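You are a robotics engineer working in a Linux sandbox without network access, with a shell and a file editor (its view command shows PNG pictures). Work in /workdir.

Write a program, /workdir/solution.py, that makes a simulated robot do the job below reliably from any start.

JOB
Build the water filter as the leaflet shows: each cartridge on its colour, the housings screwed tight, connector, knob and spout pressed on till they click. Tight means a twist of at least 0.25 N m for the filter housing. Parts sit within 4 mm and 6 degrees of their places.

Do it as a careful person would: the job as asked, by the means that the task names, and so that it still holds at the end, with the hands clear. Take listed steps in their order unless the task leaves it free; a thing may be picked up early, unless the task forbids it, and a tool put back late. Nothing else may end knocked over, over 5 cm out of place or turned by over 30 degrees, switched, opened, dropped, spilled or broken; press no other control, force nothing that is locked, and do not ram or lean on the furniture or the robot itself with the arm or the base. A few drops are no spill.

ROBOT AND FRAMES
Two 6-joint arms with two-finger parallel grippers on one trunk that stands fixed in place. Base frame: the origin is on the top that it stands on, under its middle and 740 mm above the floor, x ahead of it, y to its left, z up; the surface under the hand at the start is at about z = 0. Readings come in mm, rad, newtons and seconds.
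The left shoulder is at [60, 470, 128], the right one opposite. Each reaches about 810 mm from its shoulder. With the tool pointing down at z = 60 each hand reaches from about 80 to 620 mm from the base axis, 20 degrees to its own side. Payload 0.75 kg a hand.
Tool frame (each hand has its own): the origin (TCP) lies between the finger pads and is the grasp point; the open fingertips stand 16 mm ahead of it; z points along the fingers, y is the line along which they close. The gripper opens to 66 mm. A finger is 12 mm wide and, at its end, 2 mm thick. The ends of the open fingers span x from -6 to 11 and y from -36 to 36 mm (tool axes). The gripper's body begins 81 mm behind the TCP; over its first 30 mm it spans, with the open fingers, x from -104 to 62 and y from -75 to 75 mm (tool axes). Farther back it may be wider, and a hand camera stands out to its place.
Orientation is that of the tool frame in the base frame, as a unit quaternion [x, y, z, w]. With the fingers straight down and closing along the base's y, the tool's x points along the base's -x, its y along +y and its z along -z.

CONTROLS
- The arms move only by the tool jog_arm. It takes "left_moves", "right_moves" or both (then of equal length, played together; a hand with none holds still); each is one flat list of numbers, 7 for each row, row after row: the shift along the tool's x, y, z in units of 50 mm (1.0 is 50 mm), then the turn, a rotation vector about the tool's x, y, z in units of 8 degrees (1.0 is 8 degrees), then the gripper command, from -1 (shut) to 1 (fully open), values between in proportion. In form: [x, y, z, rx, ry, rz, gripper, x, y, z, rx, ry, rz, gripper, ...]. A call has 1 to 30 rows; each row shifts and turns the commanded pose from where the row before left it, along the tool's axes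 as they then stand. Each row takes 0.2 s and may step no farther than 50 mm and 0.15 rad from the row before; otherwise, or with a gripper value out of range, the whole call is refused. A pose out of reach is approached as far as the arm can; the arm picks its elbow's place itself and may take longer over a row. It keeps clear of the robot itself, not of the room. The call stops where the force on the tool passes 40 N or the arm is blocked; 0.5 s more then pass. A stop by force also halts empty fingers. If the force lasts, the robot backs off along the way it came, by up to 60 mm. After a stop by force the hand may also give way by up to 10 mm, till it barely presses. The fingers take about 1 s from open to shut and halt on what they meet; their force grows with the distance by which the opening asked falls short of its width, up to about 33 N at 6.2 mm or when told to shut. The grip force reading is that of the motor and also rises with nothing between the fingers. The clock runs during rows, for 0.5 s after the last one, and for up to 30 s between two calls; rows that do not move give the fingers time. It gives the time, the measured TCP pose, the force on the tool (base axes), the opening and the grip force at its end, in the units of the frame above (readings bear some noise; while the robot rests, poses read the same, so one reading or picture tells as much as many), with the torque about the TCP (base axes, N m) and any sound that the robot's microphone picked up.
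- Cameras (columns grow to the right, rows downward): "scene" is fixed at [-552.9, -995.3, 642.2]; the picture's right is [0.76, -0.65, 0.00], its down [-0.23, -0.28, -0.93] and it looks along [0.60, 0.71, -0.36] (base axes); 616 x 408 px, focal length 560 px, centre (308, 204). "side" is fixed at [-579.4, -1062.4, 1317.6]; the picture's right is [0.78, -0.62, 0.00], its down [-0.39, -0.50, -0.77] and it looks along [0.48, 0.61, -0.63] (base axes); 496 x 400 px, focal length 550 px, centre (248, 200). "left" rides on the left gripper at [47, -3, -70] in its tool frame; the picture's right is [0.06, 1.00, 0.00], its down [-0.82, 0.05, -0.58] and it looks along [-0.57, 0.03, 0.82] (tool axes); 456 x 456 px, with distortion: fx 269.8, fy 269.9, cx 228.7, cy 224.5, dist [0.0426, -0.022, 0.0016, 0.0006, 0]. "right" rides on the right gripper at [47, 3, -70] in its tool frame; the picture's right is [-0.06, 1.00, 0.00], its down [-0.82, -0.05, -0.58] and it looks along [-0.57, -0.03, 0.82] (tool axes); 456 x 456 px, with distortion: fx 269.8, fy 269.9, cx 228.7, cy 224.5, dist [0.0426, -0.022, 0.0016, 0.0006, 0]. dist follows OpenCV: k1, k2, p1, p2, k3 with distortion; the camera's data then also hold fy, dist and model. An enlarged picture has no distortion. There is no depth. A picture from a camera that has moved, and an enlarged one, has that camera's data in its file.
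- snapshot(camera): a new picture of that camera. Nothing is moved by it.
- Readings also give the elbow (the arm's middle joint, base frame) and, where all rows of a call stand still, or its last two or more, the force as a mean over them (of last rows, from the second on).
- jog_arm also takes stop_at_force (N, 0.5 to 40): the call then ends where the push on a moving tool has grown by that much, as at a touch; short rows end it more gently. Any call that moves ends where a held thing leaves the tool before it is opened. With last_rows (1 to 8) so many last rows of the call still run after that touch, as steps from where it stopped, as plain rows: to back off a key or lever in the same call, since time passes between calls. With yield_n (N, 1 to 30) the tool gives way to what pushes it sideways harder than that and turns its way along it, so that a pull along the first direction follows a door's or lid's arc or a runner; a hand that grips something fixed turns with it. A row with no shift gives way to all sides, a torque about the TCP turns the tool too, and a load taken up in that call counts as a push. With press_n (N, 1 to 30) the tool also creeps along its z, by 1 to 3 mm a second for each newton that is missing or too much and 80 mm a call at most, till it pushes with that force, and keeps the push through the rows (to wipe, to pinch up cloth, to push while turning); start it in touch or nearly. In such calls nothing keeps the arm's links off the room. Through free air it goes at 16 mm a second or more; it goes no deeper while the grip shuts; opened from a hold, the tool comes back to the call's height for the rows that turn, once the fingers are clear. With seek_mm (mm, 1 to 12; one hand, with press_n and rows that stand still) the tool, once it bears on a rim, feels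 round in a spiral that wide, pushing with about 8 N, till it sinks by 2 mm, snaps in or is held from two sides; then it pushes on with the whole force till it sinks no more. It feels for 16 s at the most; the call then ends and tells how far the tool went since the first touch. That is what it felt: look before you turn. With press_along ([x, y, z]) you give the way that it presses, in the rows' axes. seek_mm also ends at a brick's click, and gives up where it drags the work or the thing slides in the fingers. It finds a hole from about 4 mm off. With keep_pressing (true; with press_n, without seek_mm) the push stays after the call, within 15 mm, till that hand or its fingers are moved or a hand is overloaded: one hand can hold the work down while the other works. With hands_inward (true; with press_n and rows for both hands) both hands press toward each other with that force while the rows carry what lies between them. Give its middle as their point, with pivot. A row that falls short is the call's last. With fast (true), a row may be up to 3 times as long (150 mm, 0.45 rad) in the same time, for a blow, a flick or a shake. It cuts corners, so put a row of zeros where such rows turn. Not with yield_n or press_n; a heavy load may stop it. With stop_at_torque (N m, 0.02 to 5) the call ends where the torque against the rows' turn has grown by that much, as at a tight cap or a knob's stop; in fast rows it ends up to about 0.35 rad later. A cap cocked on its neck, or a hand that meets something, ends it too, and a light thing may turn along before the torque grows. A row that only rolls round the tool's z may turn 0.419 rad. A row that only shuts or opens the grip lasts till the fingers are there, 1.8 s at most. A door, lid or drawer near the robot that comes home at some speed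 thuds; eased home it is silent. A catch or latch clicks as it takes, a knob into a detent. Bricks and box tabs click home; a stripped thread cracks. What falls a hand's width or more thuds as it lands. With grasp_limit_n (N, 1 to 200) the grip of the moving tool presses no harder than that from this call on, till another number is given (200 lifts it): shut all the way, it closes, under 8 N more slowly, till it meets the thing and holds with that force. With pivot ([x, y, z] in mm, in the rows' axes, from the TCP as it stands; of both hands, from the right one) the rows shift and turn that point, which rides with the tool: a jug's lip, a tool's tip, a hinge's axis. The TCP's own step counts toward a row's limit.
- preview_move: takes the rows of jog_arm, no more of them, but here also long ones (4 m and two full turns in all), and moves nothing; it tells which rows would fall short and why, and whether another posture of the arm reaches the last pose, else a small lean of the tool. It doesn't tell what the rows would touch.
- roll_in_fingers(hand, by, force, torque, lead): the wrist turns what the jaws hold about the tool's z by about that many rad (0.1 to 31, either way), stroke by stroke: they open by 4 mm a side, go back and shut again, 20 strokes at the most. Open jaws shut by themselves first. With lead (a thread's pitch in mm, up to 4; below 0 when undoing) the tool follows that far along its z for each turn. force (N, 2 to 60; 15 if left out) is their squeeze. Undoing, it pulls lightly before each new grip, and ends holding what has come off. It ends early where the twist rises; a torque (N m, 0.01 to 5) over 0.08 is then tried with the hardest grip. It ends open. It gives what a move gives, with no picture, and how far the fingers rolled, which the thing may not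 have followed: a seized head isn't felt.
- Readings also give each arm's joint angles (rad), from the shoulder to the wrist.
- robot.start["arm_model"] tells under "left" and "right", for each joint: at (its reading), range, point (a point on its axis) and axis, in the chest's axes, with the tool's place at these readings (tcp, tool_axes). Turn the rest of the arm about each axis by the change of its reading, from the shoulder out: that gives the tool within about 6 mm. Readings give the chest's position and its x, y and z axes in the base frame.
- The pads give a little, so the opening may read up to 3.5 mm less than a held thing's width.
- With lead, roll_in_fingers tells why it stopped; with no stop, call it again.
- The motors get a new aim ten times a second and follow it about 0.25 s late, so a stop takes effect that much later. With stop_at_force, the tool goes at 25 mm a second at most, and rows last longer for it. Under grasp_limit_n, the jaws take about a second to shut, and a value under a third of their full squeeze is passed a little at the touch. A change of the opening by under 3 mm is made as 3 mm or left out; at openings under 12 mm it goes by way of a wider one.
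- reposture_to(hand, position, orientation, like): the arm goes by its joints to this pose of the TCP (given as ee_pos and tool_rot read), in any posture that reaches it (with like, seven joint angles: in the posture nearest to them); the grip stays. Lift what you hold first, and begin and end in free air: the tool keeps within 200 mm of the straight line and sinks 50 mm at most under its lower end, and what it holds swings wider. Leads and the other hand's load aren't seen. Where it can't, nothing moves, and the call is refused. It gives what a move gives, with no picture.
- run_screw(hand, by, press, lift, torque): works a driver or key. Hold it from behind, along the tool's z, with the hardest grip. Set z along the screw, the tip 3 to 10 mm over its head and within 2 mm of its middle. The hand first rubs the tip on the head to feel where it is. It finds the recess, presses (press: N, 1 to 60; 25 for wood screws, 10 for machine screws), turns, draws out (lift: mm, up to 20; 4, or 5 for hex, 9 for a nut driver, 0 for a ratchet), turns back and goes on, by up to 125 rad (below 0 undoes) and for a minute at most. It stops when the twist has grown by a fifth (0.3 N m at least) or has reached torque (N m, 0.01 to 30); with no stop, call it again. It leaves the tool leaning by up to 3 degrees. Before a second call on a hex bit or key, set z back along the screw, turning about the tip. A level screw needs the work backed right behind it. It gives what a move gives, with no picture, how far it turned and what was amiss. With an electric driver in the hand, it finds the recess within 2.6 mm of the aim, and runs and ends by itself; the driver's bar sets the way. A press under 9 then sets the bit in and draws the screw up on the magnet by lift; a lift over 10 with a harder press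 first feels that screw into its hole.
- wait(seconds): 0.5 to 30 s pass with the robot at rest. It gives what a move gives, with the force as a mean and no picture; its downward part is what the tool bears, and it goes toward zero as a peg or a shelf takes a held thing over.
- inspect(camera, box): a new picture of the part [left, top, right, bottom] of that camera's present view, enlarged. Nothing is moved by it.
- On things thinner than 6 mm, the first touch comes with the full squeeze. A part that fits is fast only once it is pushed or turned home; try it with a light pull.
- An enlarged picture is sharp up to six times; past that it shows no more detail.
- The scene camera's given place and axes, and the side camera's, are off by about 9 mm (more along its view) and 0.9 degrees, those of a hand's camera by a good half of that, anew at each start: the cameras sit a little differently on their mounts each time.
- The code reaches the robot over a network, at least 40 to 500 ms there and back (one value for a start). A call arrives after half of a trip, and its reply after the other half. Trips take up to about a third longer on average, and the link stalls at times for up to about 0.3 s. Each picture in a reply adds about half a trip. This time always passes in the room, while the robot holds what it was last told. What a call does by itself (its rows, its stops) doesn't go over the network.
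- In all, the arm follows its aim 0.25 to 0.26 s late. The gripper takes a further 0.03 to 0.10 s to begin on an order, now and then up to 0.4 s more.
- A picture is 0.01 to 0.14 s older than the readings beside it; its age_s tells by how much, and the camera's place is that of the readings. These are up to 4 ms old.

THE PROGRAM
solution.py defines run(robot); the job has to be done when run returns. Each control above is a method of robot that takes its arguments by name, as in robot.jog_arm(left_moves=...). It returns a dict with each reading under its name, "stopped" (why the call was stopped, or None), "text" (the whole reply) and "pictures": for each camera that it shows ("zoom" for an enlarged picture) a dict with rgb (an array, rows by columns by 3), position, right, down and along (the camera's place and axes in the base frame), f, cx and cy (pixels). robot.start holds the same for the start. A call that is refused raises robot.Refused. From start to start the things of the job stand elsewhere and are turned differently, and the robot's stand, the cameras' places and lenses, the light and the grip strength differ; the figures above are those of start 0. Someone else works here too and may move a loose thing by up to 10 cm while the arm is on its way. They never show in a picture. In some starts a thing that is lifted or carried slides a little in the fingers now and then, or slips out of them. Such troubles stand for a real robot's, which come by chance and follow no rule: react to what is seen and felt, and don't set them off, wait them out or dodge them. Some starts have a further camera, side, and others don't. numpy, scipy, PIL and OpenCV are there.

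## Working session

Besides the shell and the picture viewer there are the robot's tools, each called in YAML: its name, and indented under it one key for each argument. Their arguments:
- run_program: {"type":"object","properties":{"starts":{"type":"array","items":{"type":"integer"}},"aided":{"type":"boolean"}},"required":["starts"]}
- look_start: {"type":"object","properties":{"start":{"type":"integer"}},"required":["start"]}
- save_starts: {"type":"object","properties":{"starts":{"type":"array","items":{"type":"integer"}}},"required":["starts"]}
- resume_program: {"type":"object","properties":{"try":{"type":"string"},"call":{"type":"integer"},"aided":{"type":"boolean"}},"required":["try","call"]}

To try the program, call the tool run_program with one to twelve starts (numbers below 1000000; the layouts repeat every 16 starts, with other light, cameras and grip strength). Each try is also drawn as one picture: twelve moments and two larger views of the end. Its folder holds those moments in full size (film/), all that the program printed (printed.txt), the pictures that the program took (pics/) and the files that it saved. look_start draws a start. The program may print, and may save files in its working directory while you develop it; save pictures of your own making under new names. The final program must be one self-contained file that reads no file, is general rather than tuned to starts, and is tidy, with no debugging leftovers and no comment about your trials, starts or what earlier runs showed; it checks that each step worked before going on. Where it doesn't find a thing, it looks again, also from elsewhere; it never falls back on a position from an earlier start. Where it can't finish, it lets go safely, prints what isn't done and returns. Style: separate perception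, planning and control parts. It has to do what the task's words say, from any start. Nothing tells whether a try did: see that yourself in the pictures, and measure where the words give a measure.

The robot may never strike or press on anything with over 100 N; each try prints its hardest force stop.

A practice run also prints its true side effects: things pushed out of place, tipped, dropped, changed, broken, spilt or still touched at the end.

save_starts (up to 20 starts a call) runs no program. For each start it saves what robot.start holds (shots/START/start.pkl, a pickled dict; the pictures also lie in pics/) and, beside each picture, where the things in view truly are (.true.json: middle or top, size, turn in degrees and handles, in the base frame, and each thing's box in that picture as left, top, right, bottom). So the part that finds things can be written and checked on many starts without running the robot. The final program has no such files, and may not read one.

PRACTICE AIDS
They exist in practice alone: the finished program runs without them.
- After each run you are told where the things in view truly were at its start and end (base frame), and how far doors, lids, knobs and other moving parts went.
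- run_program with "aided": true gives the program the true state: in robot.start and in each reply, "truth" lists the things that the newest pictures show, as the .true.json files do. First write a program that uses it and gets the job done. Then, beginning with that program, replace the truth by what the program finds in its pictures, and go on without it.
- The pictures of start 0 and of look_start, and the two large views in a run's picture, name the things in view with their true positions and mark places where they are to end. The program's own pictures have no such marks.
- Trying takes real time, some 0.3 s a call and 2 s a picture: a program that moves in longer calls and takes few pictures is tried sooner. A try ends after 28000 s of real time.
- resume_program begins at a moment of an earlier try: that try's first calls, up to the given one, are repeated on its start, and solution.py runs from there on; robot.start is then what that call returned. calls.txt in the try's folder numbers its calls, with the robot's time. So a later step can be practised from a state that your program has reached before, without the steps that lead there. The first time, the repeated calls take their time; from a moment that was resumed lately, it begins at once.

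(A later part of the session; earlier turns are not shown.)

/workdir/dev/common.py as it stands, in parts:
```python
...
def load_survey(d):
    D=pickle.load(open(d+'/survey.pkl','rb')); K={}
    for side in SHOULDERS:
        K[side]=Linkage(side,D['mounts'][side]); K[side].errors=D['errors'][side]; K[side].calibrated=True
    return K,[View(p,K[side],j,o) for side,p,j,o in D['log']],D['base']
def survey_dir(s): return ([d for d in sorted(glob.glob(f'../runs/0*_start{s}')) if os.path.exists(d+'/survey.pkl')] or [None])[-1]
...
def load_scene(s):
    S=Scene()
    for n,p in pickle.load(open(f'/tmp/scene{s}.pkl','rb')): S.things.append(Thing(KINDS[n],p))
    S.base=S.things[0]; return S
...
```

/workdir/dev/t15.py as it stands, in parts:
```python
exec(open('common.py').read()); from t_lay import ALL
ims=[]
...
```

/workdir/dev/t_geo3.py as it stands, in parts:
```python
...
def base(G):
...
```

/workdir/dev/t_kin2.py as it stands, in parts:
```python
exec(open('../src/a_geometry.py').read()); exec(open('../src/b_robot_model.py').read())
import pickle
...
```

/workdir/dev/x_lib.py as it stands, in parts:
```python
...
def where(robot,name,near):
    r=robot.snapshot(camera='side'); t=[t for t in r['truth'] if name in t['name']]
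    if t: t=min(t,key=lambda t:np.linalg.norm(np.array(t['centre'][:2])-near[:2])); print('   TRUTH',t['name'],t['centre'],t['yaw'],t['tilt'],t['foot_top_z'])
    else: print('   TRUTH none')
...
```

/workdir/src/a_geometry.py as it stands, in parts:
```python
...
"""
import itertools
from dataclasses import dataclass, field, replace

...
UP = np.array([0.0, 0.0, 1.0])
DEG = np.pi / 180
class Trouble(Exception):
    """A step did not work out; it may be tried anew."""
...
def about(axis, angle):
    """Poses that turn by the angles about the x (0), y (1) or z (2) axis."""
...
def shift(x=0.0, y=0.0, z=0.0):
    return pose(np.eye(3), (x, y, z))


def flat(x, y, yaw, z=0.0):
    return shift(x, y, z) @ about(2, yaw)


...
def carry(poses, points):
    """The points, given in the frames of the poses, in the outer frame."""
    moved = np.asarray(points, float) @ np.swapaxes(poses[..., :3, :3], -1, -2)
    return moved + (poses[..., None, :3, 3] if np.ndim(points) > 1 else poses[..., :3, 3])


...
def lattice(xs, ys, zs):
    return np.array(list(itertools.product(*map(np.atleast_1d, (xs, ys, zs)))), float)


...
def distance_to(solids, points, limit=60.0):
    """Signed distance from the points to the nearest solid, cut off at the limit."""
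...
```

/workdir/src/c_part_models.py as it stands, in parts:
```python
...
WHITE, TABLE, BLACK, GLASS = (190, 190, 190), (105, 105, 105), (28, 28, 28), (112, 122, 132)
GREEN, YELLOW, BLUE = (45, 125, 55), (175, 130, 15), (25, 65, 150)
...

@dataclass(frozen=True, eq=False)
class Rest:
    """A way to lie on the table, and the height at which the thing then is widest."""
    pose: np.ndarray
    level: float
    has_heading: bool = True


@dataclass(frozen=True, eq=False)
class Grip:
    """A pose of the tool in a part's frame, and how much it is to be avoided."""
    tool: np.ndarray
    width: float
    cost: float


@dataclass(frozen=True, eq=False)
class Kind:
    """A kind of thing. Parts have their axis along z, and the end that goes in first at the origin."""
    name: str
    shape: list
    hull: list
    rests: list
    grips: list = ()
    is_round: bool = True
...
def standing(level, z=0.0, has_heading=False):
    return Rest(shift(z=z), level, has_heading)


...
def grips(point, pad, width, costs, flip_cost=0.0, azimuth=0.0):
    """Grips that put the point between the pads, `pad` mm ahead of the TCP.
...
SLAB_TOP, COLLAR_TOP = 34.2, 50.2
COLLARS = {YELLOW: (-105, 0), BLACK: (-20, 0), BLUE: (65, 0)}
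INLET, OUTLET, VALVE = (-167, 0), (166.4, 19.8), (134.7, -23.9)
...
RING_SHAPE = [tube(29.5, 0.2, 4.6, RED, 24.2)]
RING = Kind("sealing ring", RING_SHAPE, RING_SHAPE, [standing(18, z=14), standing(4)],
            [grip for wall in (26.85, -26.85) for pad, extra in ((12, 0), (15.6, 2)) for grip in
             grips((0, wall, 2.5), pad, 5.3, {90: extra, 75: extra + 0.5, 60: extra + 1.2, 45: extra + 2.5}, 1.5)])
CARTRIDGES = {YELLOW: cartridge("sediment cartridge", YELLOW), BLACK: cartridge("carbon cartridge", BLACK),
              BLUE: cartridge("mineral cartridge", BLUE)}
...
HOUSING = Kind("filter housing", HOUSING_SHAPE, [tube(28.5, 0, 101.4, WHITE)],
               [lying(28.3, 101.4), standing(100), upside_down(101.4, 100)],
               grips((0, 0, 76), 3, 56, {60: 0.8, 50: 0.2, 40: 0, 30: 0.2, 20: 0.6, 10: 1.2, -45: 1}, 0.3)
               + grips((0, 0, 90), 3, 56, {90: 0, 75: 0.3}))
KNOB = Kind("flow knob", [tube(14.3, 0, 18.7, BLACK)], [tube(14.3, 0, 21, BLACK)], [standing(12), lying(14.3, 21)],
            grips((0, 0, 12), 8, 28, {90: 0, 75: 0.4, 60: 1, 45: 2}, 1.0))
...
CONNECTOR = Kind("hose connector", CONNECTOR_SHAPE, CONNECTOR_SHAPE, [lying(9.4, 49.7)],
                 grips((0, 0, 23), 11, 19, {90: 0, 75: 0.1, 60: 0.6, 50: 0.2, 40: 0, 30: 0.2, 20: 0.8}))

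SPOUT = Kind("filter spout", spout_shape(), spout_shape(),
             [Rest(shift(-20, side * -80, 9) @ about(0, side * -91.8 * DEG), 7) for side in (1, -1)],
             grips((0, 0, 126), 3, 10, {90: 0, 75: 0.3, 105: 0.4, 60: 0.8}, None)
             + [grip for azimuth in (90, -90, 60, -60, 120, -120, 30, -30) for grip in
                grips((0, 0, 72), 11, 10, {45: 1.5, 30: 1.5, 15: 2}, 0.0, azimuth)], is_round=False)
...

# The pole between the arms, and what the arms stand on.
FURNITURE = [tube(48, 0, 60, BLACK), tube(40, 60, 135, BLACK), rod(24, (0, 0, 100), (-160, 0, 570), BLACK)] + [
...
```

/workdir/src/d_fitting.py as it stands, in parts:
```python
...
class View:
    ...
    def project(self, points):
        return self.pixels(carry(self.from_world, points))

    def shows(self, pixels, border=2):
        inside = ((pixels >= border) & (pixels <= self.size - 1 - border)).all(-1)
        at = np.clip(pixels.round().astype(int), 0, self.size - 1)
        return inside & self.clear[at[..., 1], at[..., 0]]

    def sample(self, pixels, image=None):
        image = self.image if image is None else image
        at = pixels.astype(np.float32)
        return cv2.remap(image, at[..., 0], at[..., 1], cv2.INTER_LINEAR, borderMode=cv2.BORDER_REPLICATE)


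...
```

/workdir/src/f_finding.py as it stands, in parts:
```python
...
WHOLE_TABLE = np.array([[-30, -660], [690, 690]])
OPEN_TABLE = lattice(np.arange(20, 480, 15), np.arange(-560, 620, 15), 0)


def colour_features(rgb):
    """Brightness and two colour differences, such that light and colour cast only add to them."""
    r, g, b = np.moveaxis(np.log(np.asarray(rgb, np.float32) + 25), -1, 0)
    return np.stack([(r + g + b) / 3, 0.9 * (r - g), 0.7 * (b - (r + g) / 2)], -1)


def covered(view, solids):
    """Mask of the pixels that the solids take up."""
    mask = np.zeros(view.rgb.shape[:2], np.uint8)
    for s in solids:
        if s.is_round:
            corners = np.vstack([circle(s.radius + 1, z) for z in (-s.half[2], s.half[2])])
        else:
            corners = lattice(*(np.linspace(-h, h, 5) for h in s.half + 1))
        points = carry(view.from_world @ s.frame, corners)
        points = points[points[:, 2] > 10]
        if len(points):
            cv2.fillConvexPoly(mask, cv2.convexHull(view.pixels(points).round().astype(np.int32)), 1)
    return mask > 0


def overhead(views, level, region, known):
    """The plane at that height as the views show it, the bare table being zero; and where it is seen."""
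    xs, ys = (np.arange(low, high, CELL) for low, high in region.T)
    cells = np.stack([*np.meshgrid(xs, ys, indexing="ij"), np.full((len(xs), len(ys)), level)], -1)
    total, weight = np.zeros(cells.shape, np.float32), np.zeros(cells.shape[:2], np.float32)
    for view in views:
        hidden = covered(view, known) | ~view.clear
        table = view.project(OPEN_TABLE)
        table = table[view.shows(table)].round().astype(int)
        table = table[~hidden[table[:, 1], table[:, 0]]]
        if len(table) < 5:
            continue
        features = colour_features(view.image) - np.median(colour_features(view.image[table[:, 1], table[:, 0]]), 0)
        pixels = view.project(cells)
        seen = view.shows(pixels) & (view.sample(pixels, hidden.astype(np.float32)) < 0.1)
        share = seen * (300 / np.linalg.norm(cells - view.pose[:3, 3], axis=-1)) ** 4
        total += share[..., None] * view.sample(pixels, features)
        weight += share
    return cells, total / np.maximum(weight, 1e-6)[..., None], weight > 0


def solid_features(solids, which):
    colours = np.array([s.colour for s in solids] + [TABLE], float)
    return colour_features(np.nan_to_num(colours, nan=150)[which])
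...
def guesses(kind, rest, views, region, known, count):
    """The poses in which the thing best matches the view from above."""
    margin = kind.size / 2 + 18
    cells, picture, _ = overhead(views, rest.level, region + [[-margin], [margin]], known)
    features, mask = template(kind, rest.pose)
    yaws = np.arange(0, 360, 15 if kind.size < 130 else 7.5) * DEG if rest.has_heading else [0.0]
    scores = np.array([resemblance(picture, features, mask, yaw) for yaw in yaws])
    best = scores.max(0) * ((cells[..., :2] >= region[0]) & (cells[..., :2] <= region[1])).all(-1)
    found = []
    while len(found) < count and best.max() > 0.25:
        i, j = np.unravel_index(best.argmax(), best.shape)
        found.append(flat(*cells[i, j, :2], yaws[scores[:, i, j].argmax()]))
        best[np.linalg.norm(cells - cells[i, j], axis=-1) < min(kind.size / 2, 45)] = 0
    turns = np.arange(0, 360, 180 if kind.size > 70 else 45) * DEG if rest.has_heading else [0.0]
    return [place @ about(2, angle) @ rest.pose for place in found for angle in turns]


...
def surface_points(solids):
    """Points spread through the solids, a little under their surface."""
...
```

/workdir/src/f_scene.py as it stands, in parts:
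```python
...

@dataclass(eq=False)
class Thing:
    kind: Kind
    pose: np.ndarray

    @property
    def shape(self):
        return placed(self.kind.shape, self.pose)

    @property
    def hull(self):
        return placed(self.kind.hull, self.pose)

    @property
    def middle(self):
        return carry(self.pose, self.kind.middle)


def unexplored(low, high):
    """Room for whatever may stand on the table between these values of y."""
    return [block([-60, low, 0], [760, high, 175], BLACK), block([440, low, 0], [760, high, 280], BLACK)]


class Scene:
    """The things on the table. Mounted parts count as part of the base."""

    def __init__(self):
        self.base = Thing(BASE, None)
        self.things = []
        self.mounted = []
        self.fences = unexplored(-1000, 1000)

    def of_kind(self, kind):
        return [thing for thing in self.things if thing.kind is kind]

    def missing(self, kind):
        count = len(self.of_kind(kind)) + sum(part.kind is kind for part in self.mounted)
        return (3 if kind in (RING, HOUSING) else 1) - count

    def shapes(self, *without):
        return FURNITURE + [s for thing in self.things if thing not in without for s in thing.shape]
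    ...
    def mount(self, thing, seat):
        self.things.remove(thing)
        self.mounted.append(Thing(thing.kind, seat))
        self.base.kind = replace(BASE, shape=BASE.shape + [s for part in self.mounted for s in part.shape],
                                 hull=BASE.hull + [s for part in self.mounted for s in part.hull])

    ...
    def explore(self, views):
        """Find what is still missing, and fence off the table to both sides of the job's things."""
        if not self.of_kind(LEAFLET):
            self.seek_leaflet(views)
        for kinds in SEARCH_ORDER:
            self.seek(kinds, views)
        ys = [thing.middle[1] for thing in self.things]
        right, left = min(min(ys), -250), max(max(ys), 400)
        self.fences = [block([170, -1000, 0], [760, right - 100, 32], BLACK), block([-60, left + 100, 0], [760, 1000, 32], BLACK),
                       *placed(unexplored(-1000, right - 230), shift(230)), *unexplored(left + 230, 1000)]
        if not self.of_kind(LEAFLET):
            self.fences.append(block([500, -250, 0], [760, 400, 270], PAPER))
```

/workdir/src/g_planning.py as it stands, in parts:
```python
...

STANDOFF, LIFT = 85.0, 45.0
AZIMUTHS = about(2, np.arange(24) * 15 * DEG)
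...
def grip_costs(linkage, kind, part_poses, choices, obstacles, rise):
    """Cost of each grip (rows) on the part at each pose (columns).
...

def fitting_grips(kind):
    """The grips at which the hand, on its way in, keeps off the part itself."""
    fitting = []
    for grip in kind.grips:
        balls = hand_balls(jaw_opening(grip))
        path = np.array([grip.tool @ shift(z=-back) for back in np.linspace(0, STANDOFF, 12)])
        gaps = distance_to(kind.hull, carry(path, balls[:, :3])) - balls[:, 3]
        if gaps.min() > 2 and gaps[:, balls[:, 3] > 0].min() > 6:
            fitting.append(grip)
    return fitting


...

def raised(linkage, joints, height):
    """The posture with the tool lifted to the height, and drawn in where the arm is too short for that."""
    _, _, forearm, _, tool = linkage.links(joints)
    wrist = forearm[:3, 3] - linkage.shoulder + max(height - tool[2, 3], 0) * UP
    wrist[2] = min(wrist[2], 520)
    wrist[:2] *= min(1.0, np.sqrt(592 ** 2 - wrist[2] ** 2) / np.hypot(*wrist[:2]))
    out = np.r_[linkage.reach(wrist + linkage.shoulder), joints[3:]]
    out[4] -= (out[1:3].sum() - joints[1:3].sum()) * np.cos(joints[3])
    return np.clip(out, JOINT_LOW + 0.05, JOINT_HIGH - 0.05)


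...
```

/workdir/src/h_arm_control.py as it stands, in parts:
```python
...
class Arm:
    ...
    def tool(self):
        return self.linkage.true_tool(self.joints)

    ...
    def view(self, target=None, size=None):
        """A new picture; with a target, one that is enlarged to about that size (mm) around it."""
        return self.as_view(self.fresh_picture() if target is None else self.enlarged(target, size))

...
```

```bash
cd /workdir/dev; cat x_lib.py | head -120; echo ------; cat e17.py; echo; tail -40 ../runs/028_start3/printed.txt | cut -c1-160
```

```text
import numpy as np, cv2, time, pickle
from scipy.spatial.transform import Rotation as Rot
np.set_printoptions(precision=3, suppress=True, linewidth=200)
def rv(v): return Rot.from_rotvec(v).as_matrix()
def logr(R): return Rot.from_matrix(R).as_rotvec()
def Rz(a): return rv([0,0,a])
def Ry(a): return rv([0,a,0])
def Rx(a): return rv([a,0,0])
def T(R=np.eye(3),p=(0,0,0)):
    M=np.eye(4); M[:3,:3]=R; M[:3,3]=p; return M
def inv(M): return T(M[:3,:3].T,-M[:3,:3].T@M[:3,3])
SH={'left':np.array([60,470,128.]),'right':np.array([60,-470,128.])}
SG={'left':np.array([-1,1,1,-1,1,-1.]),'right':np.ones(6)}
L1=np.hypot(300,59.55); A1=np.arctan2(59.55,300); L2=300.; L3=199.7
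def fk(side,q):
    R=Rz(q[0]); e=SH[side]+R@Ry(q[1]+A1)@[0,0,L1]
    R=R@Ry(q[1]+q[2]); w=e+R@[0,0,L2]
    R=R@Rz(q[3])@Ry(q[4])@Rz(q[5])
    return T(R,w+R[:,2]*L3)
def ik(side,M):
    w=M[:3,3]-M[:3,2]*L3-SH[side]
    q0=np.arctan2(w[1],w[0]); r=np.hypot(w[0],w[1]); d=np.linalg.norm(w)
    c=(d*d-L1*L1-L2*L2)/(2*L1*L2)
    if abs(c)>1: return None
    b=np.arccos(c); a=np.arctan2(r,w[2])-np.arctan2(L2*np.sin(b),L1+L2*c)
    q1=a-A1; q2=b+A1
    W=(Rz(q0)@Ry(q1+q2)).T@M[:3,:3]
    q4=np.arccos(np.clip(W[2,2],-1,1)); q3=np.arctan2(W[1,2],W[0,2]); q5=np.arctan2(W[2,1],-W[2,0])
    return np.array([q0,q1,q2,q3,q4,q5])
def down(yaw,pitch=0.):
    return Rz(yaw)@Ry(np.pi-pitch)
RD=[]
class Arm:
    def __init__(s,robot,side):
        s.r=robot; s.side=side; s.take(robot.start); s.cmd=s.pose.copy(); s.grip=1.
    def take(s,r):
        s.last=r; d=s.side
        s.pose=T(Rot.from_quat(r[d+'_tool_rot']).as_matrix(),r[d+'_ee_pos'])
        s.q=np.delete(np.array(r[d+'_joint angles']),2)*SG[d]
        s.f=np.array(r[d+'_wrist_force']); s.tq=np.array(r[d+'_wrist_torque']); s.w=r[d+'_gripper_width']; s.gf=r[d+'_gripper_force']
    def rows(s,path,grip=None):
        if grip is not None: s.grip=grip
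        out=[]
        for M in path:
            D=inv(s.cmd)@M
            out.append(list(D[:3,3]/50)+list(logr(D[:3,:3])/np.radians(8))+[s.grip]); s.cmd=M.copy()
        return out
    def play(s,rows,**kw):
        for i in range(0,len(rows),30):
            r=s.r.jog_arm(**{s.side+'_moves':[float(x) for row in rows[i:i+30] for x in row]},**kw); s.take(r); RD.append(dict(side=s.side,cmd=s.cmd.copy(),q=s.q,pose=s.pose,f=s.f,tq=s.tq,kw=kw))
            if r['stopped']: print('STOP',r['stopped']); break
        return r
    def line(s,M,step=40.,grip=None,**kw):
        A=s.cmd; v=logr(A[:3,:3].T@M[:3,:3]); d=M[:3,3]-A[:3,3]
        n=int(max(1,np.ceil(np.linalg.norm(d)/step),np.ceil(np.linalg.norm(v)/.14)))
        return s.play(s.rows([T(A[:3,:3]@rv(v*k/n),A[:3,3]+d*k/n) for k in range(1,n+1)],grip),**kw)
    def joint(s,M,grip=None,**kw):
        a=ik(s.side,s.cmd); b=ik(s.side,M); n=1
        while True:
            P=[fk(s.side,a+(b-a)*k/n) for k in range(n+1)]
            if all(np.linalg.norm(u[:3,3]-v[:3,3])<45 and np.linalg.norm(logr(u[:3,:3].T@v[:3,:3]))<.14 for u,v in zip(P,P[1:])): break
            n+=1
        return s.play(s.rows(P[1:],grip),**kw)
    def err(s):
        return np.r_[s.pose[:3,3]-s.cmd[:3,3],np.degrees(logr(s.pose[:3,:3]@s.cmd[:3,:3].T))]
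def lookat(side,target,dist,elev,az=None):
    t=np.array(target,float)
    if az is None: az=np.arctan2(*(t-SH[side])[1::-1])
    R=down(az,np.radians(90-elev)-np.radians(22))
    d=Rz(az)@[np.cos(np.radians(elev)),0,-np.sin(np.radians(elev))]
    return T(R,t-d*dist-R@[47,0,-70])
def cam_of(side,pose):
    s=1 if side=='left' else -1
    along=np.array([-0.575,0.0335*s,0.8175]); right=np.array([0.0585*s,0.9983,0.0]); 
    along/=np.linalg.norm(along); right-=along*(right@along); right/=np.linalg.norm(right)
    return pose@T(np.c_[right,np.cross(along,right),along],[47,-3*s,-70])
def zoom_at(robot,arm,pt,size):
    c=inv(cam_of(arm.side,arm.pose))@np.r_[pt,1]; u=228.7+270*c[0]/c[2]; v=224.5+270*c[1]/c[2]; h=min(227,max(38,size/2*270/c[2]))
    u=np.clip(u,h,456-h); v=np.clip(v,h,456-h)
    return robot.inspect(camera=arm.side,box=[int(u-h),int(v-h),int(u+h),int(v+h)])
LOG=[]
def shot(robot,arm,box=None,tag=''):
    r=robot.snapshot(camera=arm.side) if box is None else robot.inspect(camera=arm.side,box=box)
    p=list(r['pictures'].values())[0]
    LOG.append(dict(side=arm.side,q=arm.q.copy(),pose=arm.pose.copy(),cmd=arm.cmd.copy(),w=arm.w,f=arm.f.copy(),pic=p,tag=tag))
    return p
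def dump(robot):
    pickle.dump(dict(rd=RD,log=LOG,truth=robot.start.get('truth')),open('log.pkl','wb'))
def truth(robot,name):
    return [t for t in robot.start['truth'] if t['name']==name]
DQ={'left':np.radians([2.4,-.2,.1,-6.7,.6,0]),'right':np.radians([.2,-.1,.2,.3,-1,-3.1])}
def to_read(side,M): return fk(side,ik(side,M)-DQ[side])
def true(a): return fk(a.side,ik(a.side,a.pose)+DQ[a.side])
def goto(a,M,joint=False,**kw):
    return (a.joint if joint else a.line)(to_read(a.side,M),**kw)
def settle(a,M,tip=(0,0,0),tol=.5,n=10):
    tip=np.r_[tip,1]; log=[]
    for k in range(n):
        C=true(a); e=(M@tip-C@tip)[:3]; w=logr(M[:3,:3]@C[:3,:3].T); log.append(np.round(e,1).tolist()+[round(np.degrees(np.linalg.norm(w)),1)])
        if np.hypot(e[0],e[1])<tol and abs(e[2])<1.5 and np.linalg.norm(w)<.015: break
        if np.linalg.norm(w)<.006: w*=0
        p=(a.cmd@tip)[:3]; R=rv(.7*w)@a.cmd[:3,:3]
        a.line(T(R,p+e-R@tip[:3]))
    print('settle',len(log),log if len(log)<3 else [log[0],log[-1]])
def shift(a,d,**kw): return a.line(T(a.cmd[:3,:3],a.cmd[:3,3]+d),**kw)
def tell(a,tag,r=None):
    r=r or a.last; extra=[l for l in r['text'].split('\n') if not l.startswith(('left_','right_','chest','t:','left joints','right joints'))]
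    print(tag,'pos',np.round(true(a)[:3,3],1),'lag',np.round(a.err()[:3],1),'f',a.f,'w',a.w,a.gf,extra)
def grip(a,g,**kw):
    return a.play(a.rows([a.cmd],g),**kw)
def where(robot,name,near):
    r=robot.snapshot(camera='side'); t=[t for t in r['truth'] if name in t['name']]
    if t: t=min(t,key=lambda t:np.linalg.norm(np.array(t['centre'][:2])-near[:2])); print('   TRUTH',t['name'],t['centre'],t['yaw'],t['tilt'],t['foot_top_z'])
    else: print('   TRUTH none')
def descend(a,M,tip,h0,h1,step=2.5,free=0,verbose=True):
    """M final pose; go from h0 above to h1 above"""
    tip=np.r_[tip,1]; goto(a,T(p=[0,0,h0+12])@M); base=(a.cmd@tip)[:3].copy(); log=[]
    for k in range(40):
        C=true(a); e=(M@tip-C@tip)[:3]; h=-e[2]; w=logr(M[:3,:3]@C[:3,:3].T); p=(a.cmd@tip)[:3]
        log.append('(%.1f %.1f h%.1f fz%.0f fxy%.0f)'%(e[0],e[1],h,a.f[2],np.hypot(*a.f[:2])))
------
def run(robot):
    R=Arm(robot,'right'); M=T(down(.9,.3),[330,-160,230]); rep(R,M); q0=ik('right',R.cmd); out=[]
    steps=[.2]*6+[-.2]*12+[.2]*12+[-1.2,1.2,-1.5,.1,.1,.1,.8,-.1,-.1,-.6,2,-.05,-.05,-2,0,0,3,-3,.05,.05,.05,.5,.05,.05,.05,.05,.05,.05,.05]
    x=0
    for s in steps:
        x+=s; q=q0+np.radians(x)*np.array([1,1,-1,2,1,2]); R.line(fk('right',q)); out.append(np.r_[q-q0,ik('right',R.pose)-q0,R.f])
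    np.save('o.npy',np.array(out)); print(R.last['right_ee_pos'],R.last['right_tool_rot'])

True (0.2 0.7 19.0) (-1.4 -1.3 10.6) (-1.6 -1.5 3.8) (-1.3 -0.7 -2.7) (-0.3 0.2 -3.4) (-0.6 -1.2 -7.8) (0.6 0.5 -10.3) (-0.9 -1.4 -14.5) (-0.6 -1.4 -17.3) (0.5 
False (0.1 -1.8 17.2) (0.2 0.3 12.6) (-0.2 0.4 8.1) (0.1 0.8 3.4) (-0.2 -0.0 1.4) (-0.4 -0.0 -0.4) (0.1 0.5 -1.2) (0.3 0.3 -4.1) (0.9 0.1 -5.3) (-0.1 -1.0 -8.1)
True (-0.5 0.3 23.2) (-0.4 0.7 13.5) (0.3 -1.1 7.7) (0.8 -0.5 3.0) (0.6 -0.6 0.7) (-0.3 -0.3 -2.4) (0.5 0.8 -4.5) (-0.9 -0.0 -7.2) (-0.9 0.0 -9.4) (-0.4 0.3 -12
False (0.6 -1.1 18.7) (0.2 -0.7 13.8) (0.1 0.9 10.4) (0.0 1.0 5.3) (-1.2 -0.3 2.9) (-0.4 0.5 1.4) (-0.1 0.5 0.0) (-0.3 0.4 -2.9) (0.6 -0.1 -4.8) (0.1 -0.8 -7.9)
True (-1.0 -2.3 29.0) (0.4 0.1 24.1) (-0.8 0.1 19.9) (0.6 -0.2 15.0) (0.2 -0.3 12.2) (0.6 0.3 9.3) (-0.6 0.6 7.6) (-0.8 -0.3 4.7) (-0.3 0.5 1.8) (-0.9 0.2 -2.3)
False (-3.8 -0.6 28.7) (1.0 0.5 23.6) (0.2 0.0 18.1) (-0.1 -0.7 12.8) (0.0 -1.1 10.1) (1.1 0.6 8.2) (0.4 -0.1 6.6) (-0.5 0.1 4.4) (-0.4 0.3 2.5) (-0.0 -0.6 0.3)
True (-1.6 -1.5 30.1) (1.2 0.7 24.1) (0.2 -0.9 17.6) (0.6 0.9 12.3) (-0.4 0.5 9.6) (1.0 -0.6 6.0) (-0.9 -0.3 2.5) (0.1 -0.3 -0.3) (-1.2 0.5 -4.8) (-1.4 1.0 -10.
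False (-1.3 -1.5 29.4) (-0.6 -0.7 24.4) (0.1 0.3 19.4) (-0.3 -0.1 13.7) (1.4 0.4 11.6) (0.6 -0.9 8.9) (-0.2 0.4 6.0) (-0.1 0.4 4.7) (-0.4 -0.1 2.6) (-0.4 -0.3 0
True (-2.6 -2.7 27.6) (-1.0 0.0 20.9) (0.9 0.1 12.1) (1.0 -0.3 5.5) (1.6 0.7 -3.5) (-0.3 -1.1 -8.9) (-0.5 -0.9 -14.2) (-1.1 -2.0 -18.1) (-1.4 -0.7 -21.2) (-0.8 
False (-0.8 0.1 10.7) (-0.5 -1.0 5.6) (1.0 -0.4 1.1) (1.3 0.2 -2.7) (0.8 -0.5 -6.5) (0.4 -0.2 -8.0) (0.4 0.1 -9.1) (-0.8 -0.6 -12.1) (-0.5 -0.1 -11.8) (-0.3 0.5
True (-0.4 -0.3 10.6) (-0.6 0.4 5.6) (-0.2 0.7 1.1) (-0.2 -1.2 -4.0) (0.7 0.5 -6.5) (-0.4 -1.8 -9.9) (0.3 -0.6 -9.5) (1.6 1.4 -9.0) (-0.4 -1.5 -12.8) (0.5 -0.4 
False (2.0 -0.6 11.2) (1.3 -0.4 6.6) (-1.0 0.3 1.3) (-1.2 -0.3 -3.8) (-0.9 0.2 -3.8) (-0.8 0.9 -4.7) (0.4 -0.3 -7.4) (0.5 -0.1 -8.4) (0.2 -0.8 -12.2) (0.8 -0.2 
```

```bash
cd /workdir/dev; sed -n 120,170p x_lib.py; echo -----; cat e14.py | cut -c1-220; for r in 020 022 025; do echo == $r; cut -c1-420 ../runs/${r}_start3/printed.txt | tail -14; done
```

```text
        log.append('(%.1f %.1f h%.1f fz%.0f fxy%.0f)'%(e[0],e[1],h,a.f[2],np.hypot(*a.f[:2])))
        if h<h1 or a.f[2]>14 or a.last['stopped']: break
        d=np.r_[.7*e[:2]*(h>free),-step if h<h0+3 else -5]
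        if free<h<free+5 and np.hypot(*e[:2])>.9: d[2]=0
        p=p+d; p[:2]=base[:2]+np.clip(p[:2]-base[:2],-6,6)
        R=rv(.5*w*(np.linalg.norm(w)>.008)*(h>free))@a.cmd[:3,:3]
        a.line(T(R,p-R@tip[:3]))
        if 'sound' in a.last['text'] or 'click' in a.last['text']: tell(a,'SOUND')
    print('descend',' '.join(log if verbose else log[-1:]))
def opening(w): return w/33-1
-----
def press(a,tip,top=32,n=22,name='',at=None):
    tip=np.r_[tip,1]; f0=a.f.copy()
    for k in range(n):
        f=a.f-f0; lat=f[:2]*max(0,1-1.5/max(np.hypot(*f[:2]),1e-6))
        r=shift(a,np.r_[np.clip(lat*.35,-2,2),-2.]); print(k,np.round(true(a)@tip,1)[:3],a.f,np.round(a.err()[:3],1),r['stopped'],r.get('heard'))
        if r.get('heard') or a.f[2]>top or r['stopped']: break
        if k%3==2: where(a.r,name,at)
    where(a.r,name,at)
def unload(a):
    for k in range(12):
        if a.f[2]<3: break
        shift(a,np.r_[np.clip(a.f[:2]*.2,-2,2),max(2,a.f[2]/4)])
    tell(a,'unloaded %d'%k)
def run(robot):
    L=Arm(robot,'left'); R=Arm(robot,'right')
    goto(L,T(down(0),[300,450,250]),True)
    a=np.radians(-131); S=T(Rz(a)@Ry(np.radians(3)),[526,-343,4]); G=T(down(0),[0,0,125])
    M=S@G; goto(R,T(down(a),[440,-380,270]),True,grip=opening(40)); goto(R,T(p=[-10,0,75])@M,True); descend(R,M,(0,0,0),40,1,4,10,False)
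    grip(R,-1); tell(R,"shut"); shift(R,[0,0,60]); where(robot,'filter spout',[500,-369])
    P=T(Rz(np.pi),[308.6,-114.6,28])@G; goto(R,T(p=[0,0,70])@P,True); shot(robot,R); zoom_at(robot,R,(R.pose@[0,0,130,1])[:3],100); where(robot,'filter spout',[280,-116])
    descend(R,P,(0,0,125),34,26,2,free=10); zoom_at(robot,R,(R.pose@[0,0,120,1])[:3],100)
    press(R,(0,0,125),name='filter spout',at=[280,-116]); zoom_at(robot,R,(R.pose@[0,0,110,1])[:3],100)
    unload(R); grip(R,opening(40)); tell(R,'open'); shift(R,[0,0,90]); shot(robot,R); where(robot,'filter spout',[280,-116])
    dump(robot)
== 020
   TRUTH hose connector [295.0, 218.0, 75.0] -168.0 1 [49.0, 100.0]
0 [293.5 218.   46.7] [1.5 0.4 2.7] None None
1 [293.7 217.7  44.9] [0.9 1.7 5.4] None None
2 [293.7 217.5  43.6] [0.  4.  8.3] None None
3 [294.2 217.4  42.6] [-2.6  6.3 12.8] None None
   TRUTH hose connector [295.0, 217.0, 71.0] -168.0 1 [46.0, 96.0]
press pos [293.6 224.9  67.6] lag [-0.9 -0.3 -1. ] f [-6.6 10.3 19.1] w 17.4 32.7 []
   TRUTH hose connector [295.0, 217.0, 65.0] -168.0 1 [40.0, 91.0]
press pos [293.5 224.4  62.8] lag [-1.6 -1.1 -5.7] f [-10.3  14.2  26.2] w 17.4 32.7 ['heard: snap']
   TRUTH hose connector [295.0, 217.0, 61.0] -167.0 0 [36.0, 86.0]
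['stopped', 'text', 't', 'left_ee_pos', 'left_tool_rot', 'left_wrist_force', 'left_mean force', 'left_wrist_torque', 'left_gripper_width', 'left_gripper_force', 'left_joint angles', 'left_elbow', 'right_ee_pos', 'right_tool_rot', 'right_wrist_force', 'right_mean force', 'right_wrist_torque', 'right_gripper_width', 'right_gripper_force', 'right_joint angles', 'right_elbow', "left joints allow a turn about the tool's z
{'stopped': None, 'text': 'every row is in reach', 'every row is in reach': '', 'truth': [{'name': 'filter base', 'centre': [295.0, 50.0, 29.0], 'size': [380.0, 100.0, 58.0], 'yaw': -90.0, 'tilt': 0, 'foot_top_z': [0.0, 58.0]}, {'name': 'sealing ring', 'centre': [184.0, 354.0, 17.0], 'size': [59.0, 59.0, 5.0], 'yaw': -93.0, 'tilt': 0, 'foot_top_z': [14.0, 19.0]}, {'name': 'sediment cartridge', 'centre': [458.0, 473.0
== 022
[-0.899 -0.757  2.21  -0.463  0.595  0.627]
== 025
6 [314.3 -98.   45.6] [-0.7 -5.1 21. ] [-3.2  6.9  9.2] None None
7 [316.1 -96.9  44.9] [-0.3 -5.5 22.4] [-2.6  7.1 10.4] None None
8 [317.  -95.8  44.6] [-2.1 -6.9 23.8] [-2.8  7.2 12.1] None None
   TRUTH filter spout [285.0, -117.0, 136.0] -72.0 8 [52.0, 219.0]
9 [318.4 -95.3  44.2] [-1.1 -6.6 23.8] [-1.7  7.7 13.7] None None
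10 [320.4 -94.5  43.7] [-1.1 -6.3 25.5] [-0.5  7.8 15.1] None None
11 [322.8 -93.   43.4] [ 0.3 -2.5 28.6] [ 0.6  8.3 16.7] None None
   TRUTH filter spout [290.0, -118.0, 137.0] -67.0 9 [52.0, 222.0]
12 [324.6 -95.4  37.6] [ 0.1 -6.1 24.7] [ 1.7  6.  13. ] None None
13 [324.7 -95.3  37.4] [-0.1 -6.2 25.7] [ 0.9  5.8 14.8] None None
   TRUTH filter spout [292.0, -117.0, 137.0] -69.0 10 [52.0, 223.0]
unloaded 8 pos [ 311.2 -109.1  162.2] lag [ -5.1   6.7 -12.3] f [ 1.9 -0.8  1.5] w 8.7 32.8 []
open pos [ 308.4 -107.3  162.1] lag [ -7.9   8.5 -12.4] f [1.  1.4 0.3] w 39.6 0.1 []
   TRUTH filter spout [282.0, -119.0, 116.0] -79.0 2 [34.0, 197.0]
```

```bash
cd /workdir && python - <<'EOF'
p='src/f_finding.py'; s=open(p).read()
s=s.replace("OPEN_TABLE = lattice(np.arange(20, 480, 15), np.arange(-560, 620, 15), 0)\n","")
a=s.index("        hidden = covered(view, known)"); b=s.index("        weight += share")
s=s[:a]+'''        pixels = view.project(cells)
        seen = view.shows(pixels)
        if seen.sum() > 50:
            seen &= view.sample(pixels, covered(view, known)) == 0
        if seen.sum() <= 50:
            continue
        features = colour_features(view.sample(pixels))
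        share = seen * (300 / np.linalg.norm(cells - view.pose[:3, 3], axis=-1)) ** 4
        total += share[..., None] * (features - np.median(features[seen], 0))
'''+s[b:]
s=s.replace("    return mask > 0\n","    return mask\n")
s=s.replace('''the bare table being zero; and where it is seen."""''','''the bare table being zero."""''')
s=s.replace("    return cells, total / np.maximum(weight, 1e-6)[..., None], weight > 0","    return cells, total / np.maximum(weight, 1e-6)[..., None]")
s=s.replace("cells, picture, _ = overhead","cells, picture = overhead")
open(p,'w').write(s)

p='src/c_part_models.py'; s=open(p).read()
s=s.replace("""grips((0, 0, 23), 11, 19, {90: 0, 75: 0.1, 60: 0.6, 50: 0.2, 40: 0, 30: 0.2, 20: 0.8}))""",
"""grips((0, 0, 23), 11, 19, {90: 0, 75: 0.1, 60: 0.6, 50: 0.2, 40: 0, 30: 0.2, 20: 0.8, 0: 0})
                 + [Grip(shift(z=24.8) @ about(1, np.pi / 2) @ about(2, side * np.pi / 2) @ shift(-4, 0, -11), 49.7, 1.5)
                    for side in (1, -1)])""")
s=s.replace("10: 1.2, -45: 1}, 0.3)","10: 1.2, 0: 1.6, -45: 1}, 0.3)")
s=s.replace("[standing(18, z=14), standing(4)]","[standing(4), standing(18, z=14)]")
s=s.replace("""# The pole between""","""
@dataclass(frozen=True, eq=False)
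class Step:
    \"\"\"Where a part goes on the base: its height when home, when it is let go and when it is just free.\"\"\"
    kind: Kind
    at: tuple
    home: float
    let_go: float
    mouth: float
    yaw: float = 0.0

    def pose(self, height):
        return flat(*self.at, self.yaw, height)


# The leaflet's order. The middle collar comes first, while there is most room beside it.
COLOURS = (BLACK, YELLOW, BLUE)
STEPS = ([Step(RING, COLLARS[colour], SLAB_TOP, 54.2, 56.0) for colour in COLOURS]
         + [Step(CARTRIDGES[colour], COLLARS[colour], SLAB_TOP, SLAB_TOP, 55.7) for colour in COLOURS]
         + [Step(HOUSING, COLLARS[colour], 39.0, 48.0, 129.5) for colour in COLOURS]
         + [Step(KNOB, VALVE, 40.0, 40.0, 52.3), Step(CONNECTOR, INLET, 36.0, 36.0, 50.0),
            Step(SPOUT, OUTLET, 36.0, 36.0, 53.0, -90 * DEG)])

# The pole between""")
open(p,'w').write(s)

p='src/g_planning.py'; s=open(p).read()
a=s.index("@dataclass\nclass Transfer"); b=s.index("def raised(")
s=s[:a]+'''@dataclass
class Transfer:
    """How one arm takes a thing: the grip, turned about the part's axis, and where it is to be put."""
    cost: float
    thing: Thing = None
    linkage: Linkage = None
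    grip: Grip = None
    turn: np.ndarray = None
    table_pose: np.ndarray = None


def turns_of(kind):
    return AZIMUTHS if kind.is_round else AZIMUTHS[:1]


def costs_at(linkages, kind, part_pose, obstacles, rise=LIFT):
    """Costs by arm, grip and turn about the part's axis."""
    return np.array([grip_costs(linkage, kind, part_pose @ turns_of(kind), fitting_grips(kind), obstacles, rise)
                     for linkage in linkages])


def best_transfer(linkages, thing, picks, places):
    """The cheapest way to take the thing, given the costs by arm, grip and turn at both ends."""
    choices = fitting_grips(thing.kind)
    totals = picks.min(2) + places.min(2) + [grip.cost for grip in choices]
    arm, grip = np.unravel_index(totals.argmin(), totals.shape)
    return Transfer(totals.min(), thing, linkages[arm], choices[grip], turns_of(thing.kind)[picks[arm, grip].argmin()])


def free_spots(thing, obstacles, count=22):
    """Places on the table with much room around them, well apart."""
    spots = lattice(np.arange(110, 500, 15), np.arange(-440, 460, 15), 0)
    room = np.minimum(distance_to(obstacles, spots + 10 * UP, 130.0), distance_to(obstacles, spots + 110 * UP, 130.0))
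    room -= 0.03 * np.linalg.norm(spots - [280, 0, 0], axis=1)
    chosen = []
    while len(chosen) < count and room.max() > 20:
        chosen.append(spots[room.argmax()])
        room[np.linalg.norm(spots - chosen[-1], axis=1) < 55] = 0
    return chosen


def table_costs(linkages, kind, part_poses, usable, obstacles):
    """Costs by arm, grip and pose of a part on the table, for the usable pairs of arm and grip."""
    costs = np.full((*usable.shape, len(part_poses)), np.inf)
    for arm, grip in np.argwhere(usable):
        costs[arm, grip] = grip_costs(linkages[arm], kind, part_poses, [fitting_grips(kind)[grip]], obstacles, LIFT)[0]
    return costs


def table_poses(thing, rest, obstacles):
    """Poses in that rest, by spot and heading, and what it costs that they are close to other things."""
    poses = np.array([shift(*spot) @ AZIMUTHS[::2] @ rest.pose for spot in free_spots(thing, obstacles)]).reshape(-1, 4, 4)
    room = distance_to(obstacles, carry(poses, surface_points(thing.kind.hull))).min(-1, initial=60)
    return poses, np.where(room > 15, (60 - room) / 30, np.inf)


def staged_transfer(linkages, thing, picks, places, obstacles):
    """The cheapest way to put the thing down where one arm, with one grip, can take it to its goal."""
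    best, kind = Transfer(np.inf), thing.kind
    grip_cost = np.array([grip.cost for grip in fitting_grips(kind)])
    first, second = picks.min(2) + grip_cost, places.min(2) + grip_cost
    for rest in kind.rests:
        if not rest.is_on_table or not np.isfinite(first).any() or not np.isfinite(second).any():
            continue
        poses, crowding = table_poses(thing, rest, obstacles)
        down, up = (table_costs(linkages, kind, poses, cost < cost.min() + 3, obstacles) for cost in (first, second))
        onward = (up + second[..., None]).min((0, 1))
        if not rest.has_heading:
            onward = onward.reshape(-1, 12).min(1).repeat(12)
        down = down + onward + crowding + 3 + rest.has_heading
        transfer = best_transfer(linkages, thing, picks, down)
        if transfer.cost < best.cost:
            arm, grip = linkages.index(transfer.linkage), fitting_grips(kind).index(transfer.grip)
            best = replace(transfer, table_pose=poses[down[arm, grip].argmin()])
    return best


def stroke_of(step):
    return step.mouth + HOVER - step.let_go


def plan_step(linkages, scene, step):
    """Which thing to take for the step and how: straight to the base, or else first to a better place."""
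    options = []
    for thing in scene.of_kind(step.kind):
        obstacles = scene.obstacles(thing)
        options.append((thing, costs_at(linkages, step.kind, thing.pose, obstacles),
                        costs_at(linkages, step.kind, scene.base.pose @ step.pose(step.let_go), obstacles, stroke_of(step))))
    transfers = [best_transfer(linkages, *option) for option in options]
    if min(transfer.cost for transfer in transfers) > 7:
        transfers += [staged_transfer(linkages, *option, scene.obstacles(option[0])) for option in options]
    best = min(transfers, key=lambda transfer: transfer.cost)
    if not np.isfinite(best.cost):
        raise Trouble(f"no hand can take the {step.kind.name} to its place")
    return best


'''+s[b:]
s=s.replace("STANDOFF, LIFT = 85.0, 45.0","STANDOFF, LIFT, HOVER = 85.0, 45.0, 25.0")
s=s.replace("def fitting_grips(kind):","@functools.cache\ndef fitting_grips(kind):")
open(p,'w').write(s)
p='src/a_geometry.py'; s=open(p).read()
s=s.replace("import itertools\n","import functools\nimport itertools\n")
open(p,'w').write(s)
p='src/c_part_models.py'; s=open(p).read()
s=s.replace("""    has_heading: bool = True


@dataclass(frozen=True, eq=False)
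class Grip""","""    has_heading: bool = True
    is_on_table: bool = True


@dataclass(frozen=True, eq=False)
class Grip""")
s=s.replace("""    return Rest(shift(z=z), level, has_heading)""","""    return Rest(shift(z=z), level, has_heading, z == 0)""")
open(p,'w').write(s)
p='src/f_scene.py'; s=open(p).read()
a=s.index("        ys = [thing.middle[1]")
s=s[:a]+'''        self.fence_off()

    def fence_off(self):
'''+s[a:]
open(p,'w').write(s)
EOF
cd dev; cat > t16.py <<'EOF'
exec(open('common.py').read()); from t_lay import ALL
for s in map(int,sys.argv[1:]):
    d=survey_dir(s)
    if not d: continue
    K,V,B=load_survey(d); S=load_scene(s); S.fence_off(); t=time.time(); out=[]; L=list(K.values())
    if s==10: S.things.append(Thing(HOUSING,flat(274,-211,100*DEG)@HOUSING.rests[0].pose))
    sp=S.of_kind(SPOUT)[0]; T=[x for x in ALL[s] if x['name']=='filter spout'][0]; sp.pose=flat(*sp.pose[:2,3],(T['yaw']-90)*DEG,4)@about(1,2.7*DEG)
    for step in STEPS:
        kind=step.kind
        for k in range(3):
            try: tr=plan_step(L,S,step)
            except Trouble: out.append(kind.name.split()[-1][:3]+':NONE'); tr=Transfer(0,S.of_kind(kind)[0]); break
            out.append('%s:%s%.0f/%.1f'%(kind.name.split()[-1][:3],'LR'[L.index(tr.linkage)],np.degrees(np.arcsin(-tr.grip.tool[2,2])),tr.cost)+('' if tr.table_pose is None else '>(%.0f,%.0f,%.0f)'%(*tr.table_pose[:2,3],tr.table_pose[2,2])))
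            if tr.table_pose is None: break
            tr.thing.pose=tr.table_pose
        S.mount(tr.thing,step.pose(step.home))
    print(s,'%.0fs'%(time.time()-t),' '.join(out),flush=True)
EOF
(python t16.py 0 1 2 3 4 5 6 7 > /tmp/a.txt &  python t16.py 8 9 10 11 12 13 15 > /tmp/b.txt; wait); cat /tmp/a.txt /tmp/b.txt
```

```text
0 12s rin:L90/6.3 rin:L90/6.4 rin:L90/6.5 car:L90/0.3 car:L90/0.3 car:L90/0.2 hou:R30/0.9 hou:R40/1.3 hou:R10/3.0 kno:L75/1.7 con:NONE spo:NONE
1 11s rin:L90/6.8 rin:L90/6.8 rin:L75/8.2 car:L75/0.5 car:L90/0.2 car:R90/0.2 hou:R30/1.3 hou:R20/4.8 hou:R10/2.1 kno:R90/0.9 con:R30/4.7 spo:R90/0.3
2 10s rin:L90/6.3 rin:L90/6.3 rin:L90/6.4 car:L90/0.2 car:L90/0.2 car:L90/0.3 hou:R40/1.0 hou:L30/1.3 hou:R30/1.0 kno:R90/0.9 con:R-0/6.8>(200,-180,0) con:L40/1.1 spo:R75/0.7
3 17s rin:L90/6.5 rin:L90/6.5 rin:L90/6.7 car:L90/0.2 car:L90/0.2 car:L75/0.4 hou:L20/1.7 hou:R10/5.3>(110,-185,1) hou:L40/0.6 hou:R20/2.2 kno:R90/1.2 con:L40/1.7 spo:R90/0.3
4 12s rin:L90/6.6 rin:L90/6.7 rin:L90/6.7 car:L90/0.2 car:L90/0.2 car:L75/0.5 hou:R40/1.2 hou:R50/2.7 hou:R20/2.1 kno:R90/0.9 con:R-0/5.6>(365,-120,0) con:L40/1.2 spo:R90/0.3
5 17s rin:L90/6.3 rin:L90/6.7 rin:L90/6.9 car:L75/0.4 car:L90/0.2 car:L90/0.2 hou:R30/1.0 hou:R40/1.4 hou:R-0/6.2 kno:R90/4.1>(335,-5,1) kno:L90/0.9 con:R40/1.6 spo:NONE
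6 9s rin:L90/6.4 rin:L90/6.6 rin:L90/6.7 car:L90/0.2 car:L90/0.2 car:L75/0.4 hou:R40/1.2 hou:L-0/2.3 hou:R20/1.3 kno:R75/2.3 con:NONE spo:R90/0.7
7 12s rin:L90/6.3 rin:L90/6.3 rin:L90/6.3 car:L90/0.2 car:L90/0.2 car:L90/0.3 hou:R30/1.3 hou:L50/6.5 hou:R40/0.9 kno:R90/0.9 con:R-0/5.5>(110,-210,0) con:L40/1.1 spo:R90/0.3
8 14s rin:L90/6.4 rin:L90/6.4 rin:L75/8.0 car:L75/0.4 car:L75/0.5 car:R60/0.7 hou:R40/0.8 hou:R30/1.4 hou:R20/2.0 kno:R90/0.9 con:R-0/6.9>(410,-120,0) con:L40/1.2 spo:R90/0.3
9 11s rin:L90/6.5 rin:L90/6.5 rin:L90/6.7 car:L90/0.2 car:L90/0.2 car:L90/0.2 hou:R40/0.7 hou:L40/1.2 hou:R50/1.4 kno:R75/1.6 con:R-0/5.5>(407,-147,0) con:L40/1.1 spo:R90/0.3
10 9s rin:L90/6.4 rin:L90/6.5 rin:L90/6.5 car:L90/0.2 car:L90/0.2 car:L90/0.2 hou:L40/0.7 hou:L40/1.1 hou:R30/1.0 kno:R90/0.9 con:L30/1.8 spo:R90/0.4
11 17s rin:L90/6.3 rin:L90/6.4 rin:L90/6.7 car:L90/0.3 car:L90/0.2 car:L90/0.2 hou:L40/0.9 hou:R40/1.0 hou:R40/4.4>(185,-5,1) hou:L90/0.5 kno:L90/0.9 con:R30/2.3 spo:NONE
12 16s rin:L90/6.3 rin:L90/6.3 rin:L90/6.4 car:L90/0.3 car:L90/0.2 car:L90/0.3 hou:L90/0.5 hou:L60/1.9 hou:R-45/6.5>(246,75,0) hou:L40/0.8 kno:L90/2.5 con:NONE spo:L45/2.8
13 13s rin:L90/6.6 rin:L90/6.9 rin:L75/9.0 car:L90/0.3 car:L90/0.2 car:L75/0.6 hou:R30/1.2 hou:R30/3.2 hou:R10/4.1 kno:R90/0.9 con:R-0/5.8>(98,-162,0) con:L40/1.3 spo:R90/0.3
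15 18s rin:L90/6.4 rin:L90/6.7 rin:L90/6.9 car:L90/0.2 car:L75/0.5 car:L90/0.2 hou:R20/1.9 hou:R-0/2.6 hou:R60/8.0 kno:L60/3.1 con:R-0/8.2>(432,-137,0) con:R40/1.2 spo:R45/5.9
```

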